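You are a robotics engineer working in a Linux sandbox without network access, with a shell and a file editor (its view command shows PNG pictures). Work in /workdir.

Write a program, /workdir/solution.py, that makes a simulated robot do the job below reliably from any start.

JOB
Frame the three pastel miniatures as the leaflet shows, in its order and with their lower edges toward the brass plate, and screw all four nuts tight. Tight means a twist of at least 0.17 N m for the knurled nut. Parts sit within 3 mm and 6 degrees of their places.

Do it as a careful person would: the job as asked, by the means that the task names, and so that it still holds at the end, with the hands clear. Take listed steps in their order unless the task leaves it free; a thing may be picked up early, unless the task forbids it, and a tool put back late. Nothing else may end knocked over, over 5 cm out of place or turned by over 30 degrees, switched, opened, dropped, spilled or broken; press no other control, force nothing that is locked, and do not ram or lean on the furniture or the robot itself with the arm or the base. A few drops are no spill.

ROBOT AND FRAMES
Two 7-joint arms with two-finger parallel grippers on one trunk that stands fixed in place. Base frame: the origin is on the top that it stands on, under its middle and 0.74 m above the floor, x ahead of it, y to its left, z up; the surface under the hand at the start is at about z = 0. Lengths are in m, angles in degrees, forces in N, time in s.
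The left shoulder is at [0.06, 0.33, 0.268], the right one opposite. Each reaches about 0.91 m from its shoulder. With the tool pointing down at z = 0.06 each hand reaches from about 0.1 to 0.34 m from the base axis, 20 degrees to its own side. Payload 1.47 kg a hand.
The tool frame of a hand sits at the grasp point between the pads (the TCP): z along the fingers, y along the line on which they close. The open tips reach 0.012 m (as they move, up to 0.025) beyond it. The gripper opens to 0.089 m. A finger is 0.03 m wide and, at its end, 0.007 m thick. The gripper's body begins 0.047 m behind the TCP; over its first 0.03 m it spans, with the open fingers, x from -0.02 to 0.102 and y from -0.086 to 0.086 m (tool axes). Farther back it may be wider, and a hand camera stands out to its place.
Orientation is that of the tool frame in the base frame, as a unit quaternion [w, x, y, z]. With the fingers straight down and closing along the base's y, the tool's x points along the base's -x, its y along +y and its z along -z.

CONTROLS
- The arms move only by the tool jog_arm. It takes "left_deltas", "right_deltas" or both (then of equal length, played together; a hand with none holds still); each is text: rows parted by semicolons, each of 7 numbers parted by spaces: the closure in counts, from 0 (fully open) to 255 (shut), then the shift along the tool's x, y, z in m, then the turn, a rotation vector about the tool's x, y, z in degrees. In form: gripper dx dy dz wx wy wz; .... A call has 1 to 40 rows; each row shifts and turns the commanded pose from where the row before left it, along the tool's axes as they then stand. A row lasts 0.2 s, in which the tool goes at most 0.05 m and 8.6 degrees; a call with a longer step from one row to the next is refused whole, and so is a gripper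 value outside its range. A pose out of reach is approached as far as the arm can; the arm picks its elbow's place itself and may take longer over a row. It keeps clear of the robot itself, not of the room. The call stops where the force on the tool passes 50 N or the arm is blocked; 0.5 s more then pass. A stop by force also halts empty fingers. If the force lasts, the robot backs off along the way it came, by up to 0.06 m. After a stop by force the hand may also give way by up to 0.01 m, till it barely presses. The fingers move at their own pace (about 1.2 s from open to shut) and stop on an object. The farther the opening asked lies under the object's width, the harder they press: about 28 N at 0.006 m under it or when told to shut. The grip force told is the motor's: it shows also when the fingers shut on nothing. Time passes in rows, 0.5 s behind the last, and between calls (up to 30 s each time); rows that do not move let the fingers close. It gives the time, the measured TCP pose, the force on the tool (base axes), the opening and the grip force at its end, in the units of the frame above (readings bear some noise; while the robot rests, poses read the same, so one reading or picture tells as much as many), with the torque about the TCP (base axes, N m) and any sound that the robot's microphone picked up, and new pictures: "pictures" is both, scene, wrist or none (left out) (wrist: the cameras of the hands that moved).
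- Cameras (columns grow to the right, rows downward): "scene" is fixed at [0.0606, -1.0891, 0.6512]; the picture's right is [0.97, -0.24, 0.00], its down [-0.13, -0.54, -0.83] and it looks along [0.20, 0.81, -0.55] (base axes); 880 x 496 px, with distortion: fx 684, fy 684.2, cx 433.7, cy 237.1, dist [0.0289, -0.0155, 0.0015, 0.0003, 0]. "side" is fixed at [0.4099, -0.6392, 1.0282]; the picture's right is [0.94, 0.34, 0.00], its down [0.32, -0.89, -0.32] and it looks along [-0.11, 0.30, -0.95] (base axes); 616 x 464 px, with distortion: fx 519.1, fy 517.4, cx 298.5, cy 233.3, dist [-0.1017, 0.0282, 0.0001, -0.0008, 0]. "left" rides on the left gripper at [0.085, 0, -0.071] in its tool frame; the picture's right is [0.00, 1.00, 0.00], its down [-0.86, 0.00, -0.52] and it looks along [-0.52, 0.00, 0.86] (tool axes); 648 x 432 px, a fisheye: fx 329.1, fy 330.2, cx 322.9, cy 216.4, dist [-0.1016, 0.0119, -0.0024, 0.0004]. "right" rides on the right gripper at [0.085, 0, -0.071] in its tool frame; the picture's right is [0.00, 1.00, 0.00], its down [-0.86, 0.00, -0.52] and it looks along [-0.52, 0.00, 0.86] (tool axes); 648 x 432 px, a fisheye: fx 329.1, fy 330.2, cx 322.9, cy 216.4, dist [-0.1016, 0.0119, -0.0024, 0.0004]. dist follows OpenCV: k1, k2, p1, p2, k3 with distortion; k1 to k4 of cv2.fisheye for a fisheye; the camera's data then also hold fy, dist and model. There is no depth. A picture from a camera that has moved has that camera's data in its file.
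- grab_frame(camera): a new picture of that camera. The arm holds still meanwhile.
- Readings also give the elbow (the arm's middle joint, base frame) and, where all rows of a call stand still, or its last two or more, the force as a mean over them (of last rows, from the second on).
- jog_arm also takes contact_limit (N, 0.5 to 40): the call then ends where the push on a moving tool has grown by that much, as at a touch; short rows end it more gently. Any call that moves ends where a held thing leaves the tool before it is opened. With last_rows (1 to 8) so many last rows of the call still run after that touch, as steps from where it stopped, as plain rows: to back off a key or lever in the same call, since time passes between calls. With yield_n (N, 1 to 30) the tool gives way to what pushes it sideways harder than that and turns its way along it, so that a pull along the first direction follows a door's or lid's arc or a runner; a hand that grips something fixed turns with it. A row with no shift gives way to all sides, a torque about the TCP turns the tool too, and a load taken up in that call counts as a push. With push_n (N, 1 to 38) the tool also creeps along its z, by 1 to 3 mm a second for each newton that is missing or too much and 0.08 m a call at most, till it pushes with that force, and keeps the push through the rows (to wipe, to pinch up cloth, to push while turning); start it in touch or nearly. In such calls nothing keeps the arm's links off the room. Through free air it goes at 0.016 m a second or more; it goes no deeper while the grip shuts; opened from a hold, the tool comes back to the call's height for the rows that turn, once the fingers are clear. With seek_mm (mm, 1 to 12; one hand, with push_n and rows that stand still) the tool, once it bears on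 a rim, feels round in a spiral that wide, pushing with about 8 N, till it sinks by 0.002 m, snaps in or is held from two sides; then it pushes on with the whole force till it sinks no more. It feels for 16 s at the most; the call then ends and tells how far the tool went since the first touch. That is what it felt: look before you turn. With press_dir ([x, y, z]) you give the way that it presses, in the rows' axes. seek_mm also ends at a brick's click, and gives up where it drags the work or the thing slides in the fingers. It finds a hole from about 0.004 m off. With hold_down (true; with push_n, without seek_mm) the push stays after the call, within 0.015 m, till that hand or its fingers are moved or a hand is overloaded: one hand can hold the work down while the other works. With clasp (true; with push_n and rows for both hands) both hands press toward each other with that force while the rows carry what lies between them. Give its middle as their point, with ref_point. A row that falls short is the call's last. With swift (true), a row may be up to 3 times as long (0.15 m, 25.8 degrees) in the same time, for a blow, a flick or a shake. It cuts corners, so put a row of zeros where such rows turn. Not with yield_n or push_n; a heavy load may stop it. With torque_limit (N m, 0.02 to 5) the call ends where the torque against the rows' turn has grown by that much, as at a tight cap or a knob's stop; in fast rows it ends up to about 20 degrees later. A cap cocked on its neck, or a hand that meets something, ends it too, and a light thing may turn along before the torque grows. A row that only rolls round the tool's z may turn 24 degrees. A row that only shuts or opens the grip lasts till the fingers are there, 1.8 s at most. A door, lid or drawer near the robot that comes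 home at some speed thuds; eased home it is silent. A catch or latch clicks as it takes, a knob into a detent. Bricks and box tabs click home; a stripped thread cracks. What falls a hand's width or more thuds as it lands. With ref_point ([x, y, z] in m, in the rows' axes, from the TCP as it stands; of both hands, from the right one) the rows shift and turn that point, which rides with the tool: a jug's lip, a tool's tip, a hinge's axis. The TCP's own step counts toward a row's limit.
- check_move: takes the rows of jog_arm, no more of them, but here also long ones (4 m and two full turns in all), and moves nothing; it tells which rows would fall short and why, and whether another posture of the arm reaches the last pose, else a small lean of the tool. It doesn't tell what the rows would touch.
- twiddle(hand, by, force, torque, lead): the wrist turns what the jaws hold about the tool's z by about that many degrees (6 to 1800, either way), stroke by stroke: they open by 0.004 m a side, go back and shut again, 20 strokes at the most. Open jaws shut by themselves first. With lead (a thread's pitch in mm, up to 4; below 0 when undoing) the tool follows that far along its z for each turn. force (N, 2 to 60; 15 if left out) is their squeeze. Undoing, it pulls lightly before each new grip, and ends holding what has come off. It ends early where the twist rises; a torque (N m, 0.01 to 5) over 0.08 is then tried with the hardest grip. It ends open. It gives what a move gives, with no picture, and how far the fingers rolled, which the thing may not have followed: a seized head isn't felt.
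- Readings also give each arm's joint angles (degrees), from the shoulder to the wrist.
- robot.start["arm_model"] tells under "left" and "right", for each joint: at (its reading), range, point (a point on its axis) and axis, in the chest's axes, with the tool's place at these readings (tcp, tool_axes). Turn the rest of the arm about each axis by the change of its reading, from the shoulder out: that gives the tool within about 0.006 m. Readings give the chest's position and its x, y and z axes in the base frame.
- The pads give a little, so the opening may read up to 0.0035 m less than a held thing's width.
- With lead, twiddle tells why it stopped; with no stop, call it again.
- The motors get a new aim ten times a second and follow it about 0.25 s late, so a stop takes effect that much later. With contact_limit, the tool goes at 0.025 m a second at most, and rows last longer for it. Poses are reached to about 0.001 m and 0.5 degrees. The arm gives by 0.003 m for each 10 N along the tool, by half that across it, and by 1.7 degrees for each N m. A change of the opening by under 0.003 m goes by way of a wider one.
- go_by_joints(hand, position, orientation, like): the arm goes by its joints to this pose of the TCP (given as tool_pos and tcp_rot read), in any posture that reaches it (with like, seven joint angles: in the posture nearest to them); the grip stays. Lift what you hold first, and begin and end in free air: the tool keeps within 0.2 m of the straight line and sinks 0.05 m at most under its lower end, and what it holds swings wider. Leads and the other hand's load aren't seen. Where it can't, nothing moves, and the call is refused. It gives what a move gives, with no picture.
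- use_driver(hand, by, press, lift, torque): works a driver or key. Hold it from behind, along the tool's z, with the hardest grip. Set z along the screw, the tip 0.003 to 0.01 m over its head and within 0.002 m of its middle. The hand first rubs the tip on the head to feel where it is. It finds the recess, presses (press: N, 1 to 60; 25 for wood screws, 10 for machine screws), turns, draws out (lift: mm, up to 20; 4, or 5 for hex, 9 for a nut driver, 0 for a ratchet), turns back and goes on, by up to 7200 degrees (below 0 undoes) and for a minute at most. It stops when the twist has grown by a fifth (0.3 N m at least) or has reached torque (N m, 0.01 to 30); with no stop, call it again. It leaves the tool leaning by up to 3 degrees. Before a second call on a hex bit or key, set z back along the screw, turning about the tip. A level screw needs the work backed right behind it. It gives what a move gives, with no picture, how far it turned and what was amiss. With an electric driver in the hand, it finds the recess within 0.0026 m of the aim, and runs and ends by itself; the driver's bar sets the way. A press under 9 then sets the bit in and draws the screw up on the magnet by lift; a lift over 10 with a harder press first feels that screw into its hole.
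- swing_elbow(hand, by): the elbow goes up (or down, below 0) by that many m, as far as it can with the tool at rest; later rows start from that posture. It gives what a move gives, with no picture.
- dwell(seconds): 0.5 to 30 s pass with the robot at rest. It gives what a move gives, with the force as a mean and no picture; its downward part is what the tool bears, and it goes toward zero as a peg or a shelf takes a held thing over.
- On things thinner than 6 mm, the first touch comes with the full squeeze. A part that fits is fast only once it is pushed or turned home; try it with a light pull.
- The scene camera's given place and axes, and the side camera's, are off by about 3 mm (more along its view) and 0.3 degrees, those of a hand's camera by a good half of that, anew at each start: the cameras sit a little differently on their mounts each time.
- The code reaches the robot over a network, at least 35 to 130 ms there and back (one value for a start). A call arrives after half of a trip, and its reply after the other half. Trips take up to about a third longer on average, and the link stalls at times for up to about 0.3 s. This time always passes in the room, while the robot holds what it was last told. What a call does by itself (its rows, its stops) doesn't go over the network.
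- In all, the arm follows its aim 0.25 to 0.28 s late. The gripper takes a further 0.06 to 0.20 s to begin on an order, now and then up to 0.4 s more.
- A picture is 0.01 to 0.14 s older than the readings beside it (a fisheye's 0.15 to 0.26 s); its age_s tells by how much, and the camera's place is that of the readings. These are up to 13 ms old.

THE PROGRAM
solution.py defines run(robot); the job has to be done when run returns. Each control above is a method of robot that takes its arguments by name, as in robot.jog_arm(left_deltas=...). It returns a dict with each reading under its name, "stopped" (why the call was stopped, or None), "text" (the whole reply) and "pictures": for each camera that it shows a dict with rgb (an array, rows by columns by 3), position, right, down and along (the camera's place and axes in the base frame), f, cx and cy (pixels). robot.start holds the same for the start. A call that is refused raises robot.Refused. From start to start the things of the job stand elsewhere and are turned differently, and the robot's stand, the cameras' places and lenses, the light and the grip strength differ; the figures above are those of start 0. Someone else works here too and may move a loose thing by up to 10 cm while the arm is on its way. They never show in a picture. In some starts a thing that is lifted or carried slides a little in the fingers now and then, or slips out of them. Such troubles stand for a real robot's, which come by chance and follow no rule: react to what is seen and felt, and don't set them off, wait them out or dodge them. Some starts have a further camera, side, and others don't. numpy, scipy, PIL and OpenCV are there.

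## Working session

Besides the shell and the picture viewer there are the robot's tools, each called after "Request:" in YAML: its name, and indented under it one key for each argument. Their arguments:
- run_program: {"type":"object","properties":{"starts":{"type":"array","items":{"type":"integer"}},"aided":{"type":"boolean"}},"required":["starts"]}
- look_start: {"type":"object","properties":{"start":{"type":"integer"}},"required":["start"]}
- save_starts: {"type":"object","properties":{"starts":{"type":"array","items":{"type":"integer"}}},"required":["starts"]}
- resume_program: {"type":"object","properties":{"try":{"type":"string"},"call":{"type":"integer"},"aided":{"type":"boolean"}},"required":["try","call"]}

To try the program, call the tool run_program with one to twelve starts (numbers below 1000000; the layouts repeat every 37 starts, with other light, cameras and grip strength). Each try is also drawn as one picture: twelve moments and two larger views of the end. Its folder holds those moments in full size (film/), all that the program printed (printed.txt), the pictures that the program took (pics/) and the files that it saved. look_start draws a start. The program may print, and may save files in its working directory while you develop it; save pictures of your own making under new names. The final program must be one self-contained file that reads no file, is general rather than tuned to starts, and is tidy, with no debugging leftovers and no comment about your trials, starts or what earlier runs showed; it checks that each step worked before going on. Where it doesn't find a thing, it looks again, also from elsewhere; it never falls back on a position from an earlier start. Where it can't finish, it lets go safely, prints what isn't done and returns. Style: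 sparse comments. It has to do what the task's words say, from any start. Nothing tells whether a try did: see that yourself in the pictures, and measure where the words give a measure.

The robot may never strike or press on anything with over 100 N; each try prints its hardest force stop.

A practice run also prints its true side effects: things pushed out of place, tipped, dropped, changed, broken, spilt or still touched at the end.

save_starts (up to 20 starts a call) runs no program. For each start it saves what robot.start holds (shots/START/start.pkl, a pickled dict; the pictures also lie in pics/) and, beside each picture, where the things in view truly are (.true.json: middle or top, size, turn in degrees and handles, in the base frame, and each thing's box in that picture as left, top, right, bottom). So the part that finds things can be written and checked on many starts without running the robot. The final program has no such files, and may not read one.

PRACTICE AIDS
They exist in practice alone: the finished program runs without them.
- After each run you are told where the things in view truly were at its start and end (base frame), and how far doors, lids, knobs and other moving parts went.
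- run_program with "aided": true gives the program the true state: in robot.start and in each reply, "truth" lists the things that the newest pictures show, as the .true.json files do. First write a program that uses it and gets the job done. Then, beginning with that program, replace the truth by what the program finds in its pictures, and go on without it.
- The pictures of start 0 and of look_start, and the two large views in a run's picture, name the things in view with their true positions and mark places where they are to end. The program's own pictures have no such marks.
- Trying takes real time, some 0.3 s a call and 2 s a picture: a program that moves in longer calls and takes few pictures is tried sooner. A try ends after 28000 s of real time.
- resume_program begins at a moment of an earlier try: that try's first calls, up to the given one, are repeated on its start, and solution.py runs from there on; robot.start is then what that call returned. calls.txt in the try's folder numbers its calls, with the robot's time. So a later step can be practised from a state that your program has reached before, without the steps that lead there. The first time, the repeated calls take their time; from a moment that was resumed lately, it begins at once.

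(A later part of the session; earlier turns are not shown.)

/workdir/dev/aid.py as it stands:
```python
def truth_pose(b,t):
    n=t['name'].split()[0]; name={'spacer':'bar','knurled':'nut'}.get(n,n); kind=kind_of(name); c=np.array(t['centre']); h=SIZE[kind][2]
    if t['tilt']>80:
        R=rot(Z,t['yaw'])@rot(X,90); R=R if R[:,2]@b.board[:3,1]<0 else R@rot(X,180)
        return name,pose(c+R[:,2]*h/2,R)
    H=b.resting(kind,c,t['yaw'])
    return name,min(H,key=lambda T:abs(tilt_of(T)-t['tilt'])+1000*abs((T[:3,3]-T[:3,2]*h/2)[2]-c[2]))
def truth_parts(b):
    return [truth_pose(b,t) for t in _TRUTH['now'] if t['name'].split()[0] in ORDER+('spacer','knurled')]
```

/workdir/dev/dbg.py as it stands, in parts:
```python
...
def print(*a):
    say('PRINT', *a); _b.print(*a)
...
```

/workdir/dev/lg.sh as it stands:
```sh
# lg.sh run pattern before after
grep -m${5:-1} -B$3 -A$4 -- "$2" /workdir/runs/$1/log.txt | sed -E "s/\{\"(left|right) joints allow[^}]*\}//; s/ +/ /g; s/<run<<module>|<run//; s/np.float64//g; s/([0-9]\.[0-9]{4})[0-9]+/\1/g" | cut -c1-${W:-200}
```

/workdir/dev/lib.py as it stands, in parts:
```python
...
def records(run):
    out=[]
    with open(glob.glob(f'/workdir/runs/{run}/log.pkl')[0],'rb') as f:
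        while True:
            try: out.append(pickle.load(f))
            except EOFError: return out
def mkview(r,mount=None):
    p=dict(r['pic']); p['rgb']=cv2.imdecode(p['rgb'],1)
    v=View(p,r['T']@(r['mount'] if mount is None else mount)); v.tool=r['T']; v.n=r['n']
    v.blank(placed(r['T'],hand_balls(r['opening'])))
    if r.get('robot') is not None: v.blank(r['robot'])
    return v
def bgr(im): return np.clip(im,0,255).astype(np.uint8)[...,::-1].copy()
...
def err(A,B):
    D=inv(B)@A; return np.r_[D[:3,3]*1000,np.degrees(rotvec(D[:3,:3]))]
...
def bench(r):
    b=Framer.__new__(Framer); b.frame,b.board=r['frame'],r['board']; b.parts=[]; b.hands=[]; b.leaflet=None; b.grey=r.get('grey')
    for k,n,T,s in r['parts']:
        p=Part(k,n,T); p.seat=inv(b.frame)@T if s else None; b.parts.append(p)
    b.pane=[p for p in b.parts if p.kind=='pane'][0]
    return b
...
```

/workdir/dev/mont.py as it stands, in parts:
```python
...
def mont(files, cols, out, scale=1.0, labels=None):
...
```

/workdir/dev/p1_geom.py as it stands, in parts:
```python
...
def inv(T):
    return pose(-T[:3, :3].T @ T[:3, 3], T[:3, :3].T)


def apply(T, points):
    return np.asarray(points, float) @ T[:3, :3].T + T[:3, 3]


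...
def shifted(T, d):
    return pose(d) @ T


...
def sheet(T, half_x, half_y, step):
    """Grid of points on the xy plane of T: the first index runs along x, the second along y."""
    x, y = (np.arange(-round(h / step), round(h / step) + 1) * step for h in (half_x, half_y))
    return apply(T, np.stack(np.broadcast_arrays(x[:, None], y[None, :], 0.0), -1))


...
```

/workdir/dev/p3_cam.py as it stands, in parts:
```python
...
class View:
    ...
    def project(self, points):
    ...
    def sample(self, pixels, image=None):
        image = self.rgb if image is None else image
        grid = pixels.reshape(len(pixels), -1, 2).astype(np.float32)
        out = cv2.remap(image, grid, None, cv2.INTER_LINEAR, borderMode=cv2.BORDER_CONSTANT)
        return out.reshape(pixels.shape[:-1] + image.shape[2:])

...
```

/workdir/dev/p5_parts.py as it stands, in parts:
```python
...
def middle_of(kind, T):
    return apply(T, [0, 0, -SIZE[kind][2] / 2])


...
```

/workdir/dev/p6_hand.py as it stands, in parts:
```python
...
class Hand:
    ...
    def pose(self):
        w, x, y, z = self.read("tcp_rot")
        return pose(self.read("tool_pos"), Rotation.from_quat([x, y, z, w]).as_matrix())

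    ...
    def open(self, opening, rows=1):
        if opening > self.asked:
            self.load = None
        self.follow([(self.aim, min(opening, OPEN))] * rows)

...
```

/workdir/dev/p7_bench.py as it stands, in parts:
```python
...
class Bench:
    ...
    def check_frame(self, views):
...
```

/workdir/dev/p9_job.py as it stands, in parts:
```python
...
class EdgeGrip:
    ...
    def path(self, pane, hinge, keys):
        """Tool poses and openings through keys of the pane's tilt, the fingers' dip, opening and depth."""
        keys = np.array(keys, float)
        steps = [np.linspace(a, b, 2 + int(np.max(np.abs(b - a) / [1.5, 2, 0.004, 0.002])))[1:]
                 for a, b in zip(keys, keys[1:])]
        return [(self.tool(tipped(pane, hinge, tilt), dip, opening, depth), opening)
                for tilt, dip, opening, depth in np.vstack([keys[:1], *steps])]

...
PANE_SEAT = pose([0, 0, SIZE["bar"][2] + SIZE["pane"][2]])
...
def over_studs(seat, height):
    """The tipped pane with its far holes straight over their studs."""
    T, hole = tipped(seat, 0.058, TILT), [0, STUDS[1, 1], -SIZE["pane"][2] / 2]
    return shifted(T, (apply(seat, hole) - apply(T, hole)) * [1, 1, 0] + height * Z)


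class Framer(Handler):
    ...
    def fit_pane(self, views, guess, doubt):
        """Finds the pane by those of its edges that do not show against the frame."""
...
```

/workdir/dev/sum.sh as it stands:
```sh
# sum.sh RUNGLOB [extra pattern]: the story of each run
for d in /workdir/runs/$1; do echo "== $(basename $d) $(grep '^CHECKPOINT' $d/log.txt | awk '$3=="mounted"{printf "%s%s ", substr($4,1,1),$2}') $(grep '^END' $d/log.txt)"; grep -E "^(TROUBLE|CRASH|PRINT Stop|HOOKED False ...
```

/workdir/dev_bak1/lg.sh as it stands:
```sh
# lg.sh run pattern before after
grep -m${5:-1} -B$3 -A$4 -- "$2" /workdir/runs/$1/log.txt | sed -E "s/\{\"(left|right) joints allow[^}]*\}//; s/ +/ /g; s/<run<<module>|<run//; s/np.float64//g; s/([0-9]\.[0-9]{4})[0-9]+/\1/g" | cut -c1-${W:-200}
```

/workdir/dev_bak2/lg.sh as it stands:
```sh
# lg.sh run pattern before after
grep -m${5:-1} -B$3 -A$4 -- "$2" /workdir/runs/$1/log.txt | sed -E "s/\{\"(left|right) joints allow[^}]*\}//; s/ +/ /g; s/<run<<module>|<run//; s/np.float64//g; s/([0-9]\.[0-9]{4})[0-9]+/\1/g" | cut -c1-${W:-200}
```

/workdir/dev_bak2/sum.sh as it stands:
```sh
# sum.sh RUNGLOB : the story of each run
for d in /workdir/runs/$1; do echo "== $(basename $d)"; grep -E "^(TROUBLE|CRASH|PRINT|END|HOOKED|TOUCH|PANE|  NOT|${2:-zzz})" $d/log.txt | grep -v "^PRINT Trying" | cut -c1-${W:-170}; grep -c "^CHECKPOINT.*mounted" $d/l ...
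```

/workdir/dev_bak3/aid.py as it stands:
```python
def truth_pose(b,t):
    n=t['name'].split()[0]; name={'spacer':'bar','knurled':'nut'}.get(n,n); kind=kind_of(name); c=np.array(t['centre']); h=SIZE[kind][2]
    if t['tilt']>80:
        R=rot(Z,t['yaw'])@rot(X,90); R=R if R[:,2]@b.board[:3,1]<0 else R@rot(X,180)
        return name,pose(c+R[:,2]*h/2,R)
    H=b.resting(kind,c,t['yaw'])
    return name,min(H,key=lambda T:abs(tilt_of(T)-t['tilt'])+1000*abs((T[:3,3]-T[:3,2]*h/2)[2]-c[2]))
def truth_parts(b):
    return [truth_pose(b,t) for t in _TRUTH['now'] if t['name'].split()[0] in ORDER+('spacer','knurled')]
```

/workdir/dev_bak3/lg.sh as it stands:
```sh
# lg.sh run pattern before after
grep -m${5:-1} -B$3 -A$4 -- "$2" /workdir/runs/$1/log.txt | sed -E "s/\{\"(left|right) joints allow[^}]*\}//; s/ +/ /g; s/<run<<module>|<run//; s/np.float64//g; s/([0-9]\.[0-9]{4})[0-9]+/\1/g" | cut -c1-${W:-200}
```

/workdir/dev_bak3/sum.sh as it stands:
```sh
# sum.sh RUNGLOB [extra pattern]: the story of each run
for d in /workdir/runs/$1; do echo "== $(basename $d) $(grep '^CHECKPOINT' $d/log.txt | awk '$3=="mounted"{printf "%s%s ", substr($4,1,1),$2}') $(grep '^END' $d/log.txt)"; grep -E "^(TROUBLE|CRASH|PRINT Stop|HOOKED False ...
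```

```bash
cd /workdir; N=20 sh dev/sum.sh '029*' 'INJECT'
```

```text
== 029_start0 s76 b131 m186 b216 b293  END real 977s cpu 73s undone ['pane', 'nut', 'nut', 'nut', 'nut']
INJECT drop birch 13 16
T insert the birch slipped out of the fingers
 @ 92 recover birch
INJECT drop moonlight 12 16
T insert the moonlight slipped out of the fingers
 @ 147 recover moonlight
INJECT drop bar 9 13
T insert the bar slipped out of the fingers
 @ 232 recover bar
T locate the bar is not where it was seen
 @ 252 recover bar
T lay_pane the right hand has no place to wait
 @ 361 recover pane
CRASH Traceback (most recent call last):
== 029_start12 s79 b109 m139 b219 b249 p300 n382 n706 n831  END real 2253s cpu 329s undone ['nut']
INJECT drop bar 19 23
T insert the bar slipped out of the fingers
 @ 155 recover bar
INJECT drop bar 20 24
T insert the bar slipped out of the fingers
 @ 180 recover bar
T locate the nut is not where it was seen
 @ 320 recover nut
T take the nut is not where it was seen
 @ 342 recover nut
INJECT drop nut 6 10
T screw_on the nut slipped out of the fingers
 @ 398 recover nut
INJECT drop nut 9 13
T lay_down the nut slipped out of the fingers
 @ 432 recover nut
 @ 472 recover nut
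INJECT drop nut 19 23
T lay_down the nut slipped out of the fingers
 @ 497 recover nut
== 029_start20  END real 591s cpu 138s undone ['sunset', 'birch', 'moonlight', 'bar', 'bar', 'pane', 'nut', 'nut', 'nut', 'nut']
INJECT drop sunset 22 26
T lay_down the sunset slipped out of the fingers
 @ 67 recover sunset
PRINT Stopped: no loose sunset is to be seen. Not done: sunset, birch, moonlight, bar, bar, pane, nut, nut, nut, nut.
== 029_start24 s106 b136 m191 b246 b315 p393 n422 n476 n544 n597  END real 1428s cpu 92s undone []
INJECT drop sunset 14 16
T insert the sunset slipped out of the fingers
 @ 67 recover sunset
INJECT drop moonlight 13 17
T insert the moonlight slipped out of the fingers
 @ 152 recover moonlight
INJECT drop bar 24 28
T insert the bar slipped out of the fingers
 @ 207 recover bar
INJECT drop bar 10 14
T insert the bar slipped out of the fingers
 @ 262 recover bar
HOOKED False
INJECT drop nut 11 15
T screw_on the nut slipped out of the fingers
 @ 438 recover nut
INJECT drop nut 4 8
T screw_on the nut slipped out of the fingers
 @ 492 recover nut
T take the fingers met something on their way to the nut
== 029_start27 s79 b109 m139  END real 2727s cpu 868s undone ['bar', 'bar', 'pane', 'nut', 'nut', 'nut', 'nut']
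INJECT drop bar 21 25
T insert the bar slipped out of the fingers
 @ 155 recover bar
T locate the bar is not where it was seen
 @ 171 recover bar
T take the fingers did not close on the bar
 @ 194 recover bar
T arrive stopped in row 3 (right hand): the held thing left the tool; the commanded pose is now the measured one
T take the fingers did not close on the bar
 @ 237 recover bar
T arrive stopped in row 3 (right hand): the held thing left the tool; the commanded pose is now the measured one
T take the fingers did not close on the bar
 @ 262 recover bar
T take the bar needs another grip
 @ 366 recover bar
INJECT drop bar 24 28
T insert the bar slipped out of the fingers
 @ 487 recover bar
 @ 536 recover bar
T insert the bar does not go into its seat
== 029_start3 s81 b136 m169 b312 b342 p396 n450 n518 n557 n596  END real 1522s cpu 163s undone []
INJECT drop birch 20 24
T insert the birch slipped out of the fingers
 @ 97 recover birch
INJECT drop bar 9 13
T insert the bar slipped out of the fingers
 @ 185 recover bar
 @ 225 recover bar
INJECT drop bar 15 19
T insert the bar slipped out of the fingers
 @ 255 recover bar
T take the nut slipped out of the fingers
 @ 411 recover nut
T arrive stopped (left hand): the held thing left the tool; the commanded pose is now the measured one
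INJECT drop nut 9 13
T screw_on the nut slipped out of the fingers
 @ 466 recover nut
INJECT drop nut 16 18
T screw_on the nut slipped out of the fingers
 @ 534 recover nut
INJECT drop nut 32 34
```

```bash
cd /workdir && W=190 sh dev/lg.sh 029_start0 'TOOK pane' 2 70
```

```text
 l jog #321 476s [ 0.3704 -0.0345 0.0693] o0.0039 F [0.0, -0.1, -0.7] follow<open<take_pane
 l jog #322 478s [ 0.3713 -0.0337 0.1494] o0.0039 F [0.5, 0.7, -2.2] follow<move<take_pane
TOOK pane left 20
CHECKPOINT 322 pane held
 > lay_pane
 l jog #323 481s [ 0.3678 -0.2486 0.1256] o0.0039 F [1.1, 0.7, -1.7] follow<move<carry
 l jog #324 482s [ 0.359 -0.2492 0.0953] o0.0039 F [-0.9, 0.4, -0.5] follow<move<lay_pane
 r go_ #325 486s [ 0.2909 -0.7134 0.186 ] o0.0232 F [-0.7, -0.1, 0.1] [-51 0 -10 124 5 58 86] swing<go<look_from
 r go_ #326 488s [ 0.529 -0.3346 0.1323] o0.0232 F [0.0, -0.3, -0.3] [ 43 10 -45 125 9 48 172] swing<go<look_from
 view 71 r look<look_from<<genexpr><watch_pane<lay_pane
 r go_ #329 491s [ 0.5291 -0.3345 0.1731] o0.0232 F [0.0, -0.8, 0.1] [ 64 8 -66 122 9 55 173] swing<go<look_from
 r go_ #330 498s [ 0.5284 -0.1649 0.1721] o0.0232 F [-0.6, -1.0, 0.6] [ 22 8 -3 116 0 55 -161] swing<go<look_from
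 r go_ #331 499s [ 0.5286 -0.164 0.1326] o0.0232 F [0.8, -0.1, 0.1] [ 22 12 -2 119 0 49 -161] swing<go<look_from
 view 72 r look<look_from<<genexpr><watch_pane<lay_pane
 watched [ 0.83 12.36 -1.52 -0.51 -0.58 -0.51] off [12.9 0.2 -3.3] yaw -90/-91 tilt 13/13
 l jog #334 502s [ 0.3488 -0.249 0.0879] o0.0039 F [-0.6, -0.5, -1.5] follow<move<lay_pane
 r go_ #335 503s [ 0.5285 -0.1654 0.1327] o0.0232 F [-0.2, -0.1, 0.6] [ 22 12 -2 119 0 49 -161] swing<go<look_from
 view 73 r look<look_from<<genexpr><watch_pane<lay_pane
 r go_ #338 506s [ 0.529 -0.1647 0.1727] o0.0232 F [0.3, 0.2, -0.1] [ 21 9 -2 116 0 55 -160] swing<go<look_from
 r go_ #339 513s [ 0.5299 -0.3345 0.1719] o0.0232 F [0.4, -0.9, -0.5] [ 64 9 -66 122 10 55 172] swing<go<look_from
 r go_ #340 514s [ 0.5298 -0.3343 0.1324] o0.0232 F [0.0, 0.0, -0.7] [ 43 10 -45 125 10 48 172] swing<go<look_from
 view 74 r look<look_from<<genexpr><watch_pane<lay_pane
 watched [ 0.06 -13.66 -0.44 -0.2 0.02 -0.94] off [-1. 0.6 -1.4] yaw -91/-91 tilt 12/12
 l jog #343 517s [ 0.3604 -0.2508 0.0891] o0.0039 F [0.2, 0.9, -0.9] follow<move<lay_pane
 r go_ #344 518s [ 0.5298 -0.3343 0.1326] o0.0232 F [0.3, -0.1, 0.2] [ 43 10 -45 125 10 48 172] swing<go<look_from
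 view 75 r look<look_from<<genexpr><watch_pane<lay_pane
 r go_ #347 520s [ 0.5294 -0.3352 0.1732] o0.0232 F [-0.2, -0.1, -0.7] [ 64 9 -67 122 10 55 172] swing<go<look_from
 r go_ #348 528s [ 0.5292 -0.1645 0.172 ] o0.0232 F [1.0, -0.4, -0.1] [ 23 9 -3 116 1 56 -161] swing<go<look_from
 r go_ #349 529s [ 0.5289 -0.1646 0.1324] o0.0232 F [0.2, -0.3, -0.1] [ 22 12 -3 119 1 50 -161] swing<go<look_from
 view 76 r look<look_from<<genexpr><watch_pane<lay_pane
 watched [-0.3 13.44 0.13 -0.13 0.02 -0.03] off [12.4 0.7 -4. ] yaw -90/-90 tilt 12/12
 l jog #352 532s [ 0.3471 -0.2499 0.0946] o0.0039 F [0.8, 0.4, -1.4] follow<move<lay_pane
 r go_ #353 532s [ 0.529 -0.1649 0.1325] o0.0232 F [0.3, -0.1, 0.1] [ 22 12 -3 119 1 50 -161] swing<go<look_from
 view 77 r look<look_from<<genexpr><watch_pane<lay_pane
 r go_ #356 535s [ 0.5288 -0.1642 0.1729] o0.0232 F [0.1, -0.2, -0.1] [ 22 8 -3 116 0 56 -161] swing<go<look_from
 r go_ #357 542s [ 0.53 -0.3348 0.1721] o0.0232 F [0.4, -0.4, 0.1] [ 63 9 -65 122 10 55 172] swing<go<look_from
 r go_ #358 543s [ 0.53 -0.3349 0.1326] o0.0232 F [0.0, 0.7, 0.2] [ 44 10 -46 125 9 48 172] swing<go<look_from
 view 78 r look<look_from<<genexpr><watch_pane<lay_pane
 watched [ 0.03 -13.83 0.41 0.16 0.2 -0.09] off [-1.6 -0. -0.2] yaw -90/-90 tilt 12/12
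 !! r go_by_joints go_by_joints was refused: it found no way there; nothing moved swing<go<<genexpr> o 0.0232 [ 0.5299 -0.3349 0.1327] t544.2 1
 !! r go_by_joints go_by_joints was refused: it found no way there; nothing moved swing<go<<genexpr> o 0.0232 [ 0.5299 -0.3349 0.1327] t544.2 1
 !! r go_by_joints go_by_joints was refused: it found no way there; nothing moved swing<go<<genexpr> o 0.0232 [ 0.5299 -0.3349 0.1327] t544.2 1
 !! r go_by_joints go_by_joints was refused: it found no way there; nothing moved swing<go<<genexpr> o 0.0232 [ 0.5299 -0.3349 0.1327] t544.2 1
 !! r go_by_joints go_by_joints was refused: it found no way there; nothing moved swing<go<<genexpr> o 0.0232 [ 0.5299 -0.3349 0.1327] t544.2 1
 !! r go_by_joints go_by_joints was refused: it found no way there; nothing moved swing<go<<genexpr> o 0.0232 [ 0.5299 -0.3349 0.1327] t544.2 1
 !! r go_by_joints go_by_joints was refused: it found no way there; nothing moved swing<go<<genexpr> o 0.0232 [ 0.5299 -0.3349 0.1327] t544.2 1
 !! r go_by_joints go_by_joints was refused: it found no way there; nothing moved swing<go<<genexpr> o 0.0232 [ 0.5299 -0.3349 0.1327] t544.2 1
 !! r go_by_joints go_by_joints was refused: it found no way there; nothing moved swing<go<<genexpr> o 0.0232 [ 0.5299 -0.3349 0.1327] t544.2 1
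 !! r go_by_joints go_by_joints was refused: it found no way there; nothing moved swing<go<<genexpr> o 0.0232 [ 0.5299 -0.3349 0.1327] t544.2 1
 !! r go_by_joints go_by_joints was refused: it found no way there; nothing moved swing<go<<genexpr> o 0.0232 [ 0.5299 -0.3349 0.1327] t544.2 1
 !! r go_by_joints go_by_joints was refused: it found no way there; nothing moved swing<go<<genexpr> o 0.0232 [ 0.5299 -0.3349 0.1327] t544.2 1
 !! r go_by_joints go_by_joints was refused: it found no way there; nothing moved swing<go<<genexpr> o 0.0232 [ 0.5299 -0.3349 0.1327] t544.2 1
 !! r go_by_joints go_by_joints was refused: it found no way there; nothing moved swing<go<<genexpr> o 0.0232 [ 0.5299 -0.3349 0.1327] t544.2 1
 r go_ #361 549s [ 0.382 -0.641 0.1924] o0.0232 F [-0.2, 0.0, -0.2] [ 3 -2 -48 124 1 58 90] swing<go<<genexpr>
 !! r go_by_joints go_by_joints was refused: it found no way there; nothing moved swing<go<<genexpr> o 0.0232 [ 0.382 -0.641 0.1924] t549.4 1
 !! r go_by_joints go_by_joints was refused: it found no way there; nothing moved swing<go<<genexpr> o 0.0232 [ 0.382 -0.641 0.1924] t549.4 1
 !! r go_by_joints go_by_joints was refused: it found no way there; nothing moved swing<go<<genexpr> o 0.0232 [ 0.382 -0.641 0.1924] t549.4 1
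 !! r go_by_joints go_by_joints was refused: it found no way there; nothing moved swing<go<<genexpr> o 0.0232 [ 0.382 -0.641 0.1924] t549.4 1
 !! r go_by_joints go_by_joints was refused: it found no way there; nothing moved swing<go<<genexpr> o 0.0232 [ 0.382 -0.641 0.1924] t549.4 1
 !! r go_by_joints go_by_joints was refused: it found no way there; nothing moved swing<go<<genexpr> o 0.0232 [ 0.382 -0.641 0.1924] t549.4 1
 !! r go_by_joints go_by_joints was refused: it found no way there; nothing moved swing<go<<genexpr> o 0.0232 [ 0.382 -0.641 0.1924] t549.4 1
 !! r go_by_joints go_by_joints was refused: it found no way there; nothing moved swing<go<<genexpr> o 0.0232 [ 0.382 -0.641 0.1924] t549.4 1
 !! r go_by_joints go_by_joints was refused: it found no way there; nothing moved swing<go<<genexpr> o 0.0232 [ 0.382 -0.641 0.1924] t549.4 1
 !! r go_by_joints go_by_joints was refused: it found no way there; nothing moved swing<go<<genexpr> o 0.0232 [ 0.382 -0.641 0.1924] t549.4 1
 !! r go_by_joints go_by_joints was refused: it found no way there; nothing moved swing<go<<genexpr> o 0.0232 [ 0.382 -0.641 0.1924] t549.4 1
 !! r go_by_joints go_by_joints was refused: it found no way there; nothing moved swing<go<<genexpr> o 0.0232 [ 0.382 -0.641 0.1924] t549.4 1
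 !! r go_by_joints go_by_joints was refused: it found no way there; nothing moved swing<go<<genexpr> o 0.0232 [ 0.382 -0.641 0.1924] t549.4 1
 !! r go_by_joints go_by_joints was refused: it found no way there; nothing moved swing<go<<genexpr> o 0.0232 [ 0.382 -0.641 0.1924] t549.4 1
 !! r go_by_joints go_by_joints was refused: it found no way there; nothing moved swing<go<<genexpr> o 0.0232 [ 0.382 -0.641 0.1924] t549.4 1
 !! r go_by_joints go_by_joints was refused: it found no way there; nothing moved swing<go<<genexpr> o 0.0232 [ 0.382 -0.641 0.1924] t549.4 1
 !! r go_by_joints go_by_joints was refused: it found no way there; nothing moved swing<go<<genexpr> o 0.0232 [ 0.382 -0.641 0.1924] t549.4 1
 !! r go_by_joints go_by_joints was refused: it found no way there; nothing moved swing<go<<genexpr> o 0.0232 [ 0.382 -0.641 0.1924] t549.4 1
TROUBLE in lay_pane the right hand has no place to wait
```

View /workdir/runs/029_start0/film.png

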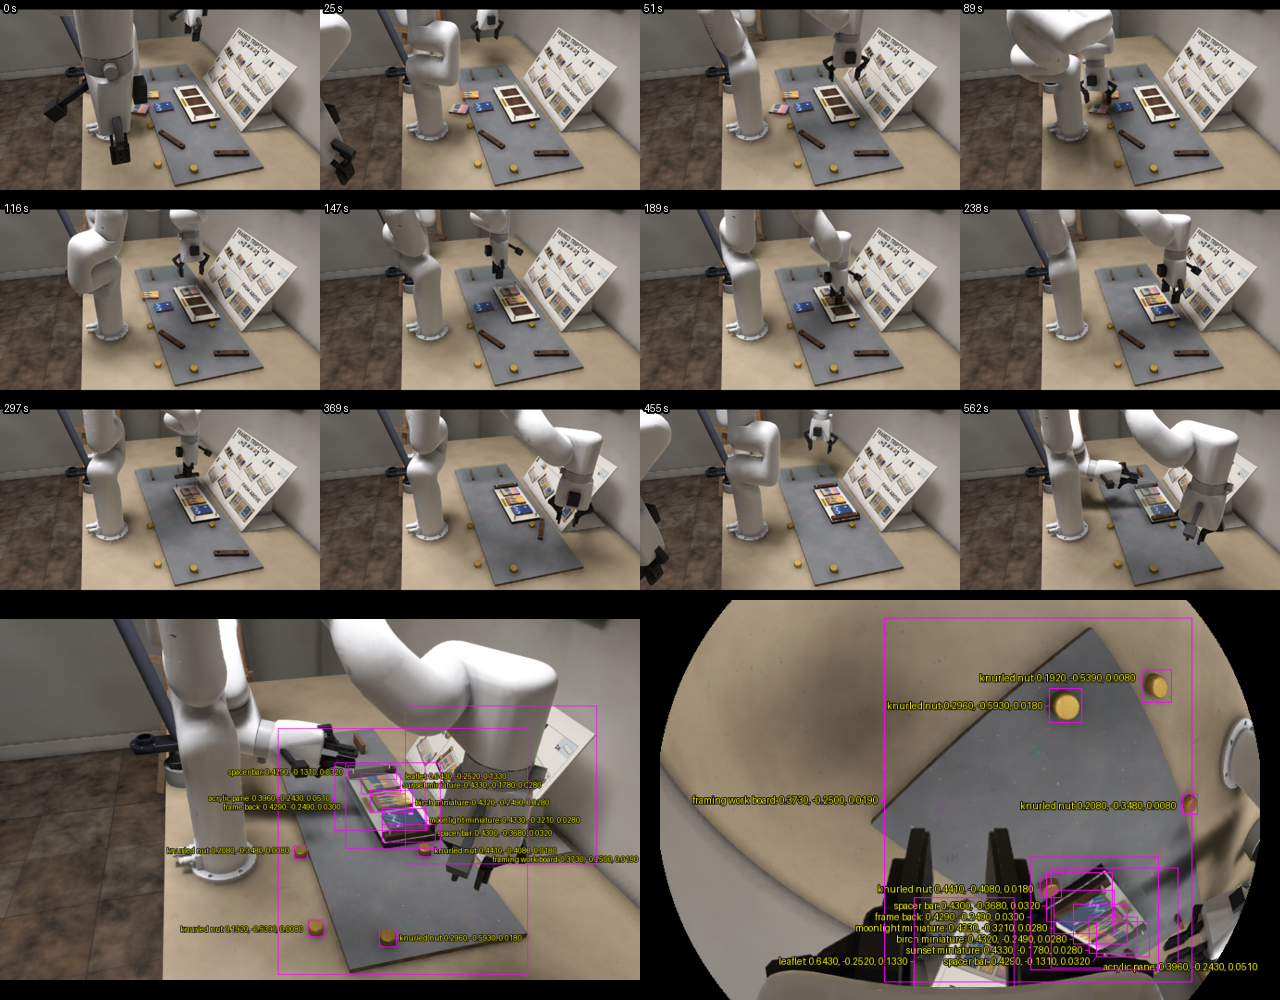

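```bash
cd /workdir && cat dev/lib.py; ls dev
```

```text
import pickle,sys,os,glob,time,json
sys.path.insert(0,'/workdir/dev')
from mont import mont
exec(''.join(open(f).read() for f in sorted(glob.glob('/workdir/dev/p[0-9]_*.py'))))
np.set_printoptions(precision=3,suppress=True,linewidth=200)
def records(run):
    out=[]
    with open(glob.glob(f'/workdir/runs/{run}/log.pkl')[0],'rb') as f:
        while True:
            try: out.append(pickle.load(f))
            except EOFError: return out
def mkview(r,mount=None):
    p=dict(r['pic']); p['rgb']=cv2.imdecode(p['rgb'],1)
    v=View(p,r['T']@(r['mount'] if mount is None else mount)); v.tool=r['T']; v.n=r['n']
    v.blank(placed(r['T'],hand_balls(r['opening'])))
    if r.get('robot') is not None: v.blank(r['robot'])
    return v
def bgr(im): return np.clip(im,0,255).astype(np.uint8)[...,::-1].copy()
def show(run,idx,cols=3,scale=1,out='/workdir/v/a.png',mask=False):
    R=records(run); ims=[]
    for i in idx:
        v=mkview(R[i]); im=v.rgb.copy()
        if mask: im[v.usable==0]+=(60,0,0)
        ims.append(bgr(im))
    mont(ims,cols,out,scale,list(idx))
def overlay(v,items,centre,size=0.09,px=420,gamma=0.6):
    """crop of a view round a 3D point, with outlines drawn"""
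    c=v.project(centre); d=np.linalg.norm(centre-v.eye); half=min(size/d*v.focal[0]*0.6,260); k=px/2/half
    M=np.array([[k,0,px/2-k*c[0]],[0,k,px/2-k*c[1]]])
    im=cv2.warpAffine(bgr(255*(v.rgb/255)**gamma),M,(px,px),flags=cv2.INTER_CUBIC)
    for T,outline,col in items:
        e=outline(apply(inv(T),v.eye)); p=v.project(apply(T,e[:,0])); ok=v.shows(p)
        for q in (p[ok]@M[:,:2].T+M[:,2]): cv2.circle(im,(int(q[0]*8),int(q[1]*8)),8,col,-1,cv2.LINE_AA,3)
    return im
def err(A,B):
    D=inv(B)@A; return np.r_[D[:3,3]*1000,np.degrees(rotvec(D[:3,:3]))]
class _B(Bench):
    def __init__(s,r): s.board=r['board']; s.frame=r['frame']
exec(open('/workdir/dev/aid.py').read().split('def truth_parts')[0])
def rec_truth(r):
    b=_B(r); return [truth_pose(b,t) for t in r['truth'] if t['name'].split()[0] in ORDER+('spacer','knurled')]
def shape_fit(sets,make,p0,doubt,contrast=other_colour,free=(0,1,5),faint=0.1,rounds=4):
    """sets: [(views,T)]; make(p)->outline with fixed point count; returns p"""
    p=np.array(p0,float); sets=[list(s) for s in sets]
    for it in range(rounds):
        A=np.zeros((len(p),len(p))); g=np.zeros(len(p)); rs=[]
        for s in sets:
            views,T=s; T,su=fit(views,T,make(p),contrast,doubt,(4,3),faint=faint); s[1]=T
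            if su<0.6: continue
            Js=[];ys=[];ws=[]
            for v in views:
                eye=apply(inv(T),v.eye); e0=make(p)(eye); f=find_edges(v,T,make(p),contrast,3,())
                if f is None: continue
                P0=apply(T,e0[:,0]); idx=np.array([np.argmin(np.abs(P0-q).sum(1)) for q in f[0]])
                D=[]
                for k in range(len(p)):
                    e1=make(p+np.eye(len(p))[k]*1e-7)(eye)
                    D.append((((apply(T,e1[:,0])-P0)/1e-7)[idx]*f[1]).sum(1) if len(e1)==len(e0) else np.zeros(len(idx)))
                off,tr=pick_edges(f[2],f[3],f[4],np.zeros(len(idx)),0.8,faint)
                Js.append(np.c_[motion_rows(f[0],f[1],T)[:,list(free)],np.array(D).T]); ys.append(off); ws.append(tr/(1+(off/0.7)**2)**2)
            J=np.vstack(Js); y=np.concatenate(ys); w=np.concatenate(ws); H=J.T@(w[:,None]*J)+np.eye(J.shape[1])*1e-3; b=J.T@(w*y); n=len(free)
            K=H[n:,:n]@np.linalg.inv(H[:n,:n]); A+=H[n:,n:]-K@H[:n,n:]; g+=b[n:]-K@b[:n]; rs.append(np.sqrt((w*y*y).sum()/w.sum()))
        p=p+np.linalg.solve(A+np.eye(len(p))*1e5,g); print(len(rs),'rms %.3f'%np.mean(rs),p*1000)
    return p,sets
def take_sets(runs):
    out=[]
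    for run in runs:
        R=records(run)
        for i,r in enumerate(R[:-3]):
            if R[i+3]['load'] and all('take' in x['tag'] and not x['load'] for x in R[i:i+3]):
                name=R[i+3]['load']; T=min((T for n,T in rec_truth(R[i+2]) if n==name),key=lambda T:np.linalg.norm(T[:3,3]-R[i+2]['T'][:3,3]))
                out.append((run,i,name,[mkview(x) for x in R[i:i+3]],T))
    return out
def bench(r):
    b=Framer.__new__(Framer); b.frame,b.board=r['frame'],r['board']; b.parts=[]; b.hands=[]; b.leaflet=None; b.grey=r.get('grey')
    for k,n,T,s in r['parts']:
        p=Part(k,n,T); p.seat=inv(b.frame)@T if s else None; b.parts.append(p)
    b.pane=[p for p in b.parts if p.kind=='pane'][0]
    return b
def vs_truth(p,r):
    c=[t for t in r['truth'] or [] if kind_of({'spacer':'bar','knurled':'nut','acrylic':'pane'}.get(t['name'].split()[0],t['name'].split()[0]))==p.kind.split()[-1]]
    if not c: return '?'
    m=p.middle; t=min(c,key=lambda t:np.linalg.norm(m-t['centre'])); return '%s s%.2f off %s yaw %.0f/%.0f tilt %.0f/%d'%(p.name,p.support,(1000*(m-t['centre'])).round(1),heading(p.T[:3,0]),t['yaw'],tilt_of(p.T),t['tilt'])
def offline(path,joints=None):
    """a Framer as at a checkpoint, without a robot"""
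    st=pickle.load(open('/workdir/runs/'+path,'rb')); s0=pickle.load(open('/workdir/shots/0/start.pkl','rb'))
    class Rb: start={**s0,**st.get('readings',{}),'arm_model':st['arm_model']}
    b=Framer(Rb); vars(b).update(st['bench']); b.parts=[]
    for d in st['bench']['parts']: b.parts.append(Part(d['kind'],d['name'])); vars(b.parts[-1]).update(d)
    for h,d,l in zip(b.hands,st['hands'],st['loads']):
        vars(h).update(d); h.load=None if l is None else b.parts[l]
        if h.grip: g=object.__new__(globals()[h.grip[0]]); vars(g).update(h.grip[1]); h.grip=g
        if 'readings' not in st:
            L=[l for l in open('/workdir/runs/'+path.split('/')[0]+'/log.txt') if l.startswith('    %s go_ #'%h.side[0]) and int(l.split('#')[1].split()[0])<=st['n']][-1]
            q=h.chain.solve(h.aim,np.radians([float(x) for x in L.split('[')[3].split(']')[0].split()]))
            x,y,z,w=Rotation.from_matrix(h.aim[:3,:3]).as_quat()
            h.readings.update({h.side+'_joint angles':np.degrees(q),h.side+'_tool_pos':h.aim[:3,3],h.side+'_tcp_rot':[w,x,y,z],h.side+'_opening':h.grip.width if h.load and h.load.kind!='pane' else h.asked})
    b.pane=[p for p in b.parts if p.kind=='pane'][0]
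    return b
aid.py
ba0.pkl
base0.py
dbg.py
drops.py
e10.py
e11.py
e12.py
e6.py
e7.py
e8.py
e9.py
ed.py
fast.py
lg.sh
lib.py
loc.py
mk.sh
mont.py
old
p0_head.py
p1_geom.py
p2_kin.py
p3_cam.py
p4_fit.py
p5_parts.py
p6_hand.py
p7_bench.py
p7_scout.py
p8_handle.py
p9_job.py
rectfn.py
res.py
sum.sh
sv.py
t_ba.py
t_ba2.py
t_chart.py
t_clr.py
t_dist.py
t_drop.py
t_g.py
t_kin.py
t_m.py
t_mast.py
t_name.py
t_pane.py
t_plan.py
t_pn.py
t_rect.py
t_side.py
t_spot.py
t_val.py
trace.py
truth.pkl
val.pkl
```

```bash
cd /workdir/dev && cat t_pn.py; cat > t_w.py <<'E'
from lib import *
R=records('029_start0'); ims=[]
for i in (71,72,73,74):
    r=R[i]; v=mkview(r); im=bgr(255*(v.rgb/255)**0.8); im[v.usable==0]=im[v.usable==0]//2+np.uint8([0,0,50])
    ims.append(im); print([ (t['centre'],t['yaw'],t['tilt']) for t in r['truth'] if 'pane' in t['name']])
mont(ims,2,'/workdir/v/a.png',1,[71,72,73,74])
E
python3 t_w.py
```

```text
exec(open('/workdir/dev/sv.py').read())
BE=rectangle(*BOARD_MIDDLE,*BOARD_HALF,BOARD_TOP,0.012); ims=[]
for run in SURVEYS:
    b,V,tr=survey(run); T0=b.board@pose([*PANE_STAND,0.042],rot(Z,-90)); o=[]
    vs=best_views(V,T0[:3,3],4)
    for c,f in ((veiled_inside,0.04),(veiled_inside,0.025),(brighter_inside,0.04),(other_colour,0.04)):
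        T,su=fit(vs,T0@pose([0.003,0.003,0]),pane_outline,c,[0.01,0.01,0,0,0,4],(10,5,3),faint=f); T2,su2=fit(vs,T0@pose([0.03,0.025,0],rot(Z,5)),pane_outline,c,[0.01,0.01,0,0,0,4],(10,5,3),faint=f)
        o.append('%.2f(%.2f)%s'%(su,su2,err(T,T0)[[0,1,5]].round(1)))
    T,su=fit(V,b.board,lambda e:BE,other_colour,[0.01,0.01,0,0,0,3],(6,3,3))
    print(run[9:],len(vs),*o,'| board %.2f'%su,err(T,b.board)[[0,1,5]].round(1))
    g=sheet(T0,0.22,0.16,0.002); t,W=chart(V,g); ims.append(np.rot90(np.clip(128+(-t[...,0]+np.median(t[...,0]))*1500,0,255).astype(np.uint8))[...,None].repeat(3,2).copy())
mont(ims,6,'/workdir/v/a.png',1)
[([0.428, -0.251, 0.079], -91.0, 13)]
[([0.428, -0.251, 0.079], -91.0, 13)]
[([0.418, -0.251, 0.073], -91.0, 12)]
[([0.418, -0.251, 0.073], -91.0, 12)]
```

View /workdir/v/a.png

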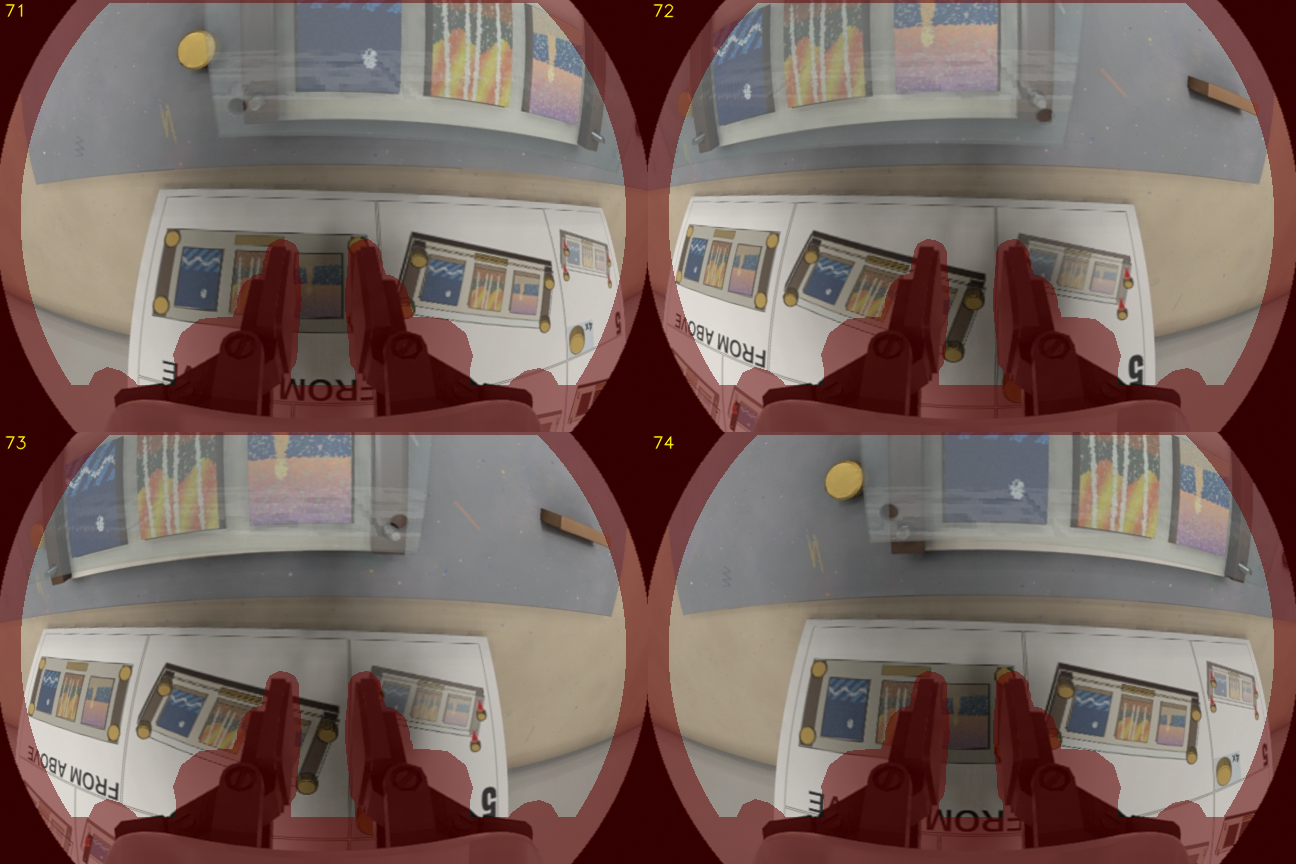

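```bash
cd /workdir/dev && cat > t_w.py <<'E'
from lib import *
import os
cache='/workdir/dev/watch.pkl'
if not os.path.exists(cache):
    S=[]
    for f in sorted(glob.glob('/workdir/runs/02[0-9]_*/log.pkl'))+sorted(glob.glob('/workdir/runs/01[5-9]_*/log.pkl')):
        run=f.split('/')[-2]
        try: R=records(run)
        except Exception as e: continue
        W=[r for r in R if 'watch_pane' in r['tag'] and r['truth']]
        i=0; n=0
        while i+1<len(W) and n<2:
            if W[i+1]['n']==W[i]['n']+1: S.append((run,W[i],W[i+1])); i+=2; n+=1
            else: i+=1
    pickle.dump(S,open(cache,'wb'))
S=pickle.load(open(cache,'rb')); print(len(S))
for run,a,c in S:
    b=bench(a); V=[mkview(a),mkview(c)]
    t=[t for t in c['truth'] if 'pane' in t['name']]
    if not t: continue
    t=t[0]
    try: b.check_frame(V)
    except Trouble as e: print(run,e); continue
    T=over_studs(b.frame@PANE_SEAT,0.02); T=shifted(T,np.array(t['centre'])-middle_of('pane',T))
    o=[]
    for d in ((0,0),(0.002,0.003),(-0.005,0.008),(0.004,-0.008)):
        F,s=b.fit_pane(V,T@pose([*d,0]),[0.01,0.01,0.002,1.5,1,5]); e=err(F,T); o.append('%.2f[%4.1f %4.1f %4.1f]'%(s,e[0],e[1],e[5]))
    print(run,a['n'],*o)
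E
time python3 t_w.py
```

```text
37
025_start0 49 0.72[-0.4 -0.8 -1.1] 0.70[-0.3 -0.2 -0.8] 0.69[-0.3 11.4 -0.2] 0.68[-0.1  0.6 -1.0]
025_start0 51 0.84[-0.5 -0.9 -1.0] 0.84[-0.4 -0.9 -1.0] 0.84[-0.5 -0.9 -1.1] 0.86[-0.4 -0.9 -1.0]
026_start1 48 0.89[-1.1 -0.9  1.3] 0.89[-1.1 -0.9  1.3] 0.73[ 0.4 11.4  0.8] 0.75[-1.0 -0.9  1.3]
026_start1 50 0.95[-1.8 -0.1 -0.0] 0.95[-1.8 -0.1 -0.0] 0.74[-1.9 15.8  0.0] 0.75[-1.4 -1.0  0.5]
026_start10 52 0.70[-0.4  0.0 -0.5] 0.70[-0.4  0.1 -0.5] 0.70[-0.5  0.0 -0.5] 0.70[-0.4  0.0 -0.5]
026_start10 54 0.69[ 0.5 -19.2 -0.3] 0.69[ 0.6 16.2  0.1] 0.69[ 0.6 16.3  0.1] 0.71[ 0.4 -18.5 -0.5]
026_start11 50 0.81[-1.1 -0.3  1.2] 0.78[-0.8  0.5  1.0] 0.79[-1.1 -0.3  1.2] 0.73[-0.9 -0.8  1.4]
026_start11 52 0.91[-1.4 -0.8  0.3] 0.91[-1.4 -0.8  0.3] 0.75[-1.2 16.9 -0.0] 0.91[-1.4 -0.8  0.3]
026_start12 69 0.67[ 0.0  0.1 -1.5] 0.71[ 0.2 -0.2 -1.6] 0.67[ 0.2  0.2 -1.5] 0.68[ 0.2  0.3 -1.4]
026_start12 71 0.70[ 0.5  0.5 -0.1] 0.71[ 0.3 15.8 -0.3] 0.71[ 0.2 15.9 -0.3] 0.69[ 0.4  0.5 -0.1]
026_start20 57 0.74[ 0.0  0.3 -1.6] 0.74[ 0.0  0.3 -1.6] 0.74[-0.0  0.3 -1.6] 0.74[ 0.1  0.3 -1.6]
026_start20 59 0.70[ 0.0 -0.0  0.3] 0.71[ 0.0 -0.1  0.3] 0.71[-0.0 -0.1  0.3] 0.73[-0.0 -0.2  0.4]
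026_start32 48 0.80[-0.3 -0.1  0.9] 0.81[-0.4 -0.1  0.9] 0.71[-0.9 -0.1  0.8] 0.80[-0.3 -0.1  0.9]
026_start32 50 0.85[-1.8 -0.2 -0.3] 0.85[-1.7 -0.2 -0.3] 0.85[-1.8 -0.2 -0.3] 0.88[-0.7 -0.1 -0.1]
026_start35 48 0.73[ 0.1 -0.3 -2.1] 0.73[ 0.1 -0.3 -2.1] 0.73[ 0.0 -0.3 -2.1] 0.73[ 0.1 -0.3 -2.1]
026_start35 50 0.82[ 0.2  0.6  0.1] 0.78[ 0.3  0.6  0.1] 0.74[ 0.3 18.1  0.1] 0.82[ 0.3  0.6  0.1]
026_start4 48 0.62[-0.2 13.1 -0.5] 0.61[-0.2 13.2 -0.5] 0.62[-0.2 13.1 -0.5] 0.59[-0.2  0.6 -2.0]
026_start4 50 0.71[-0.7 -0.8 -1.5] 0.71[-0.7 -0.7 -1.4] 0.72[-0.7 -0.8 -1.5] 0.71[-0.6 -0.8 -1.5]
026_start5 96 0.64[ 0.7  8.4 -1.2] 0.63[ 0.7  0.5 -1.5] 0.62[ 0.7  0.6 -1.5] 0.64[ 0.7  0.6 -1.5]
026_start5 98 0.95[-1.5 -1.1 -0.5] 0.96[-1.5  2.6 -0.5] 0.96[-1.5  2.6 -0.6] 0.98[-1.5 -1.4 -0.4]
028_start12 60 0.72[ 0.4  0.2 -0.8] 0.72[ 0.4  0.2 -0.8] 0.72[ 0.4  0.2 -0.8] 0.73[ 0.4  0.2 -0.8]
028_start12 62 0.75[ 0.7  0.6  0.1] 0.74[ 0.7  0.6  0.1] 0.75[ 0.6  0.7 -0.0] 0.71[ 0.7  0.6  0.1]
029_start0 71 0.70[-0.2 13.5 -0.8] 0.70[-0.2 13.5 -0.7] 0.71[-0.3 -0.2 -1.4] 0.70[-0.5 -0.1 -1.6]
029_start0 73 0.77[-0.6 -0.7 -1.1] 0.83[-0.6 -0.6 -1.1] 0.81[-0.6 -0.7 -1.1] 0.79[-0.6 -0.7 -1.1]
029_start12 60 0.71[ 0.5  0.0 -0.0] 0.77[ 0.1  0.3 -0.2] 0.76[ 0.1  0.3 -0.2] 0.71[ 0.5  0.1 -0.0]
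029_start12 62 0.74[ 0.8  0.4 -0.3] 0.74[ 0.8  0.4 -0.3] 0.73[ 0.5 16.7 -0.1] 0.73[ 0.9  0.3 -0.3]
029_start24 72 0.80[-1.3 -0.7  0.7] 0.84[-1.2 -1.0  0.8] 0.70[-1.2 13.9 -0.2] 0.86[-1.2 -1.1  0.8]
029_start24 74 0.84[-1.5  0.4  0.3] 0.82[-1.5  0.4  0.3] 0.71[-1.6 16.3  0.4] 0.88[-2.6 -0.3 -0.2]
029_start3 79 0.88[-1.3 -0.7  1.4] 0.87[-1.4 -0.7  1.4] 0.87[-1.4 -0.7  1.4] 0.77[-1.1 -1.0  1.6]
029_start3 81 0.84[-1.3 -0.5 -0.2] 0.83[-1.3 -0.5 -0.2] 0.72[-1.3 15.4 -0.1] 0.84[-1.3 -0.6 -0.2]
015_start1 0 0.71[-2.1 13.8 -0.2] 0.71[-2.1 13.7 -0.2] 0.71[-2.2 13.7 -0.2] 0.53[-2.2 -1.7 -0.2]
016_start4 0 0.69[ 0.2 -0.5 -3.2] 0.72[-0.1 -1.1 -3.0] 0.69[-0.0 -0.5 -3.3] 0.71[-0.0 -1.0 -3.1]
016_start4 2 0.74[ 0.2  0.6 -0.1] 0.74[ 0.2  0.6 -0.1] 0.71[ 0.3 15.8 -0.0] 0.73[ 0.1  0.4 -0.0]
018_start1 0 0.87[-2.0 -0.9  1.8] 0.86[-2.0 -0.9  1.8] 0.86[-2.0 -0.9  1.8] 0.70[-1.5 -1.6  2.2]
018_start1 2 0.79[-2.1 -1.1 -0.0] 0.79[-2.1 -1.1 -0.0] 0.81[-2.2 -1.1 -0.0] 0.79[-2.2 -1.2  0.0]
019_start4 0 0.63[-0.1 -0.2 -3.2] 0.63[-0.2 -0.2 -3.2] 0.62[-0.1 -0.2 -3.2] 0.63[-0.3 -1.2 -2.9]
019_start4 2 0.80[ 0.7  0.8  0.1] 0.80[ 0.7  0.8  0.2] 0.75[ 0.7 14.2  0.1] 0.80[ 0.7  0.8  0.2]
real	0m52.539s
user	0m49.988s
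sys	0m1.403s
```

```bash
cd /workdir/dev && cat > t_w2.py <<'E'
from lib import *
S=pickle.load(open('/workdir/dev/watch.pkl','rb')); ims=[]; labs=[]
for run,a,c in S:
    if (run,a['n']) not in (('026_start10',54),('026_start4',48),('026_start5',98),('026_start12',71),('015_start1',0),('029_start0',71)): continue
    b=bench(a); V=[mkview(a),mkview(c)]; b.check_frame(V)
    t=[t for t in c['truth'] if 'pane' in t['name']][0]
    T=over_studs(b.frame@PANE_SEAT,0.02); T=shifted(T,np.array(t['centre'])-middle_of('pane',T))
    for v in V:
        side=np.sign(apply(inv(b.frame),v.eye)[0])
        g=sheet(T@pose([side*0.1,0.04,0]),0.05,0.05,0.0004); im=v.sample(v.project(g)); ims.append(bgr(np.rot90(np.clip((im-60)*1.8,0,255)))); labs.append(run[4:]+' %d'%v.n)
mont(ims,4,'/workdir/v/a.png',1.25,labs)
E
python3 t_w2.py
```

```text
(no output)
```

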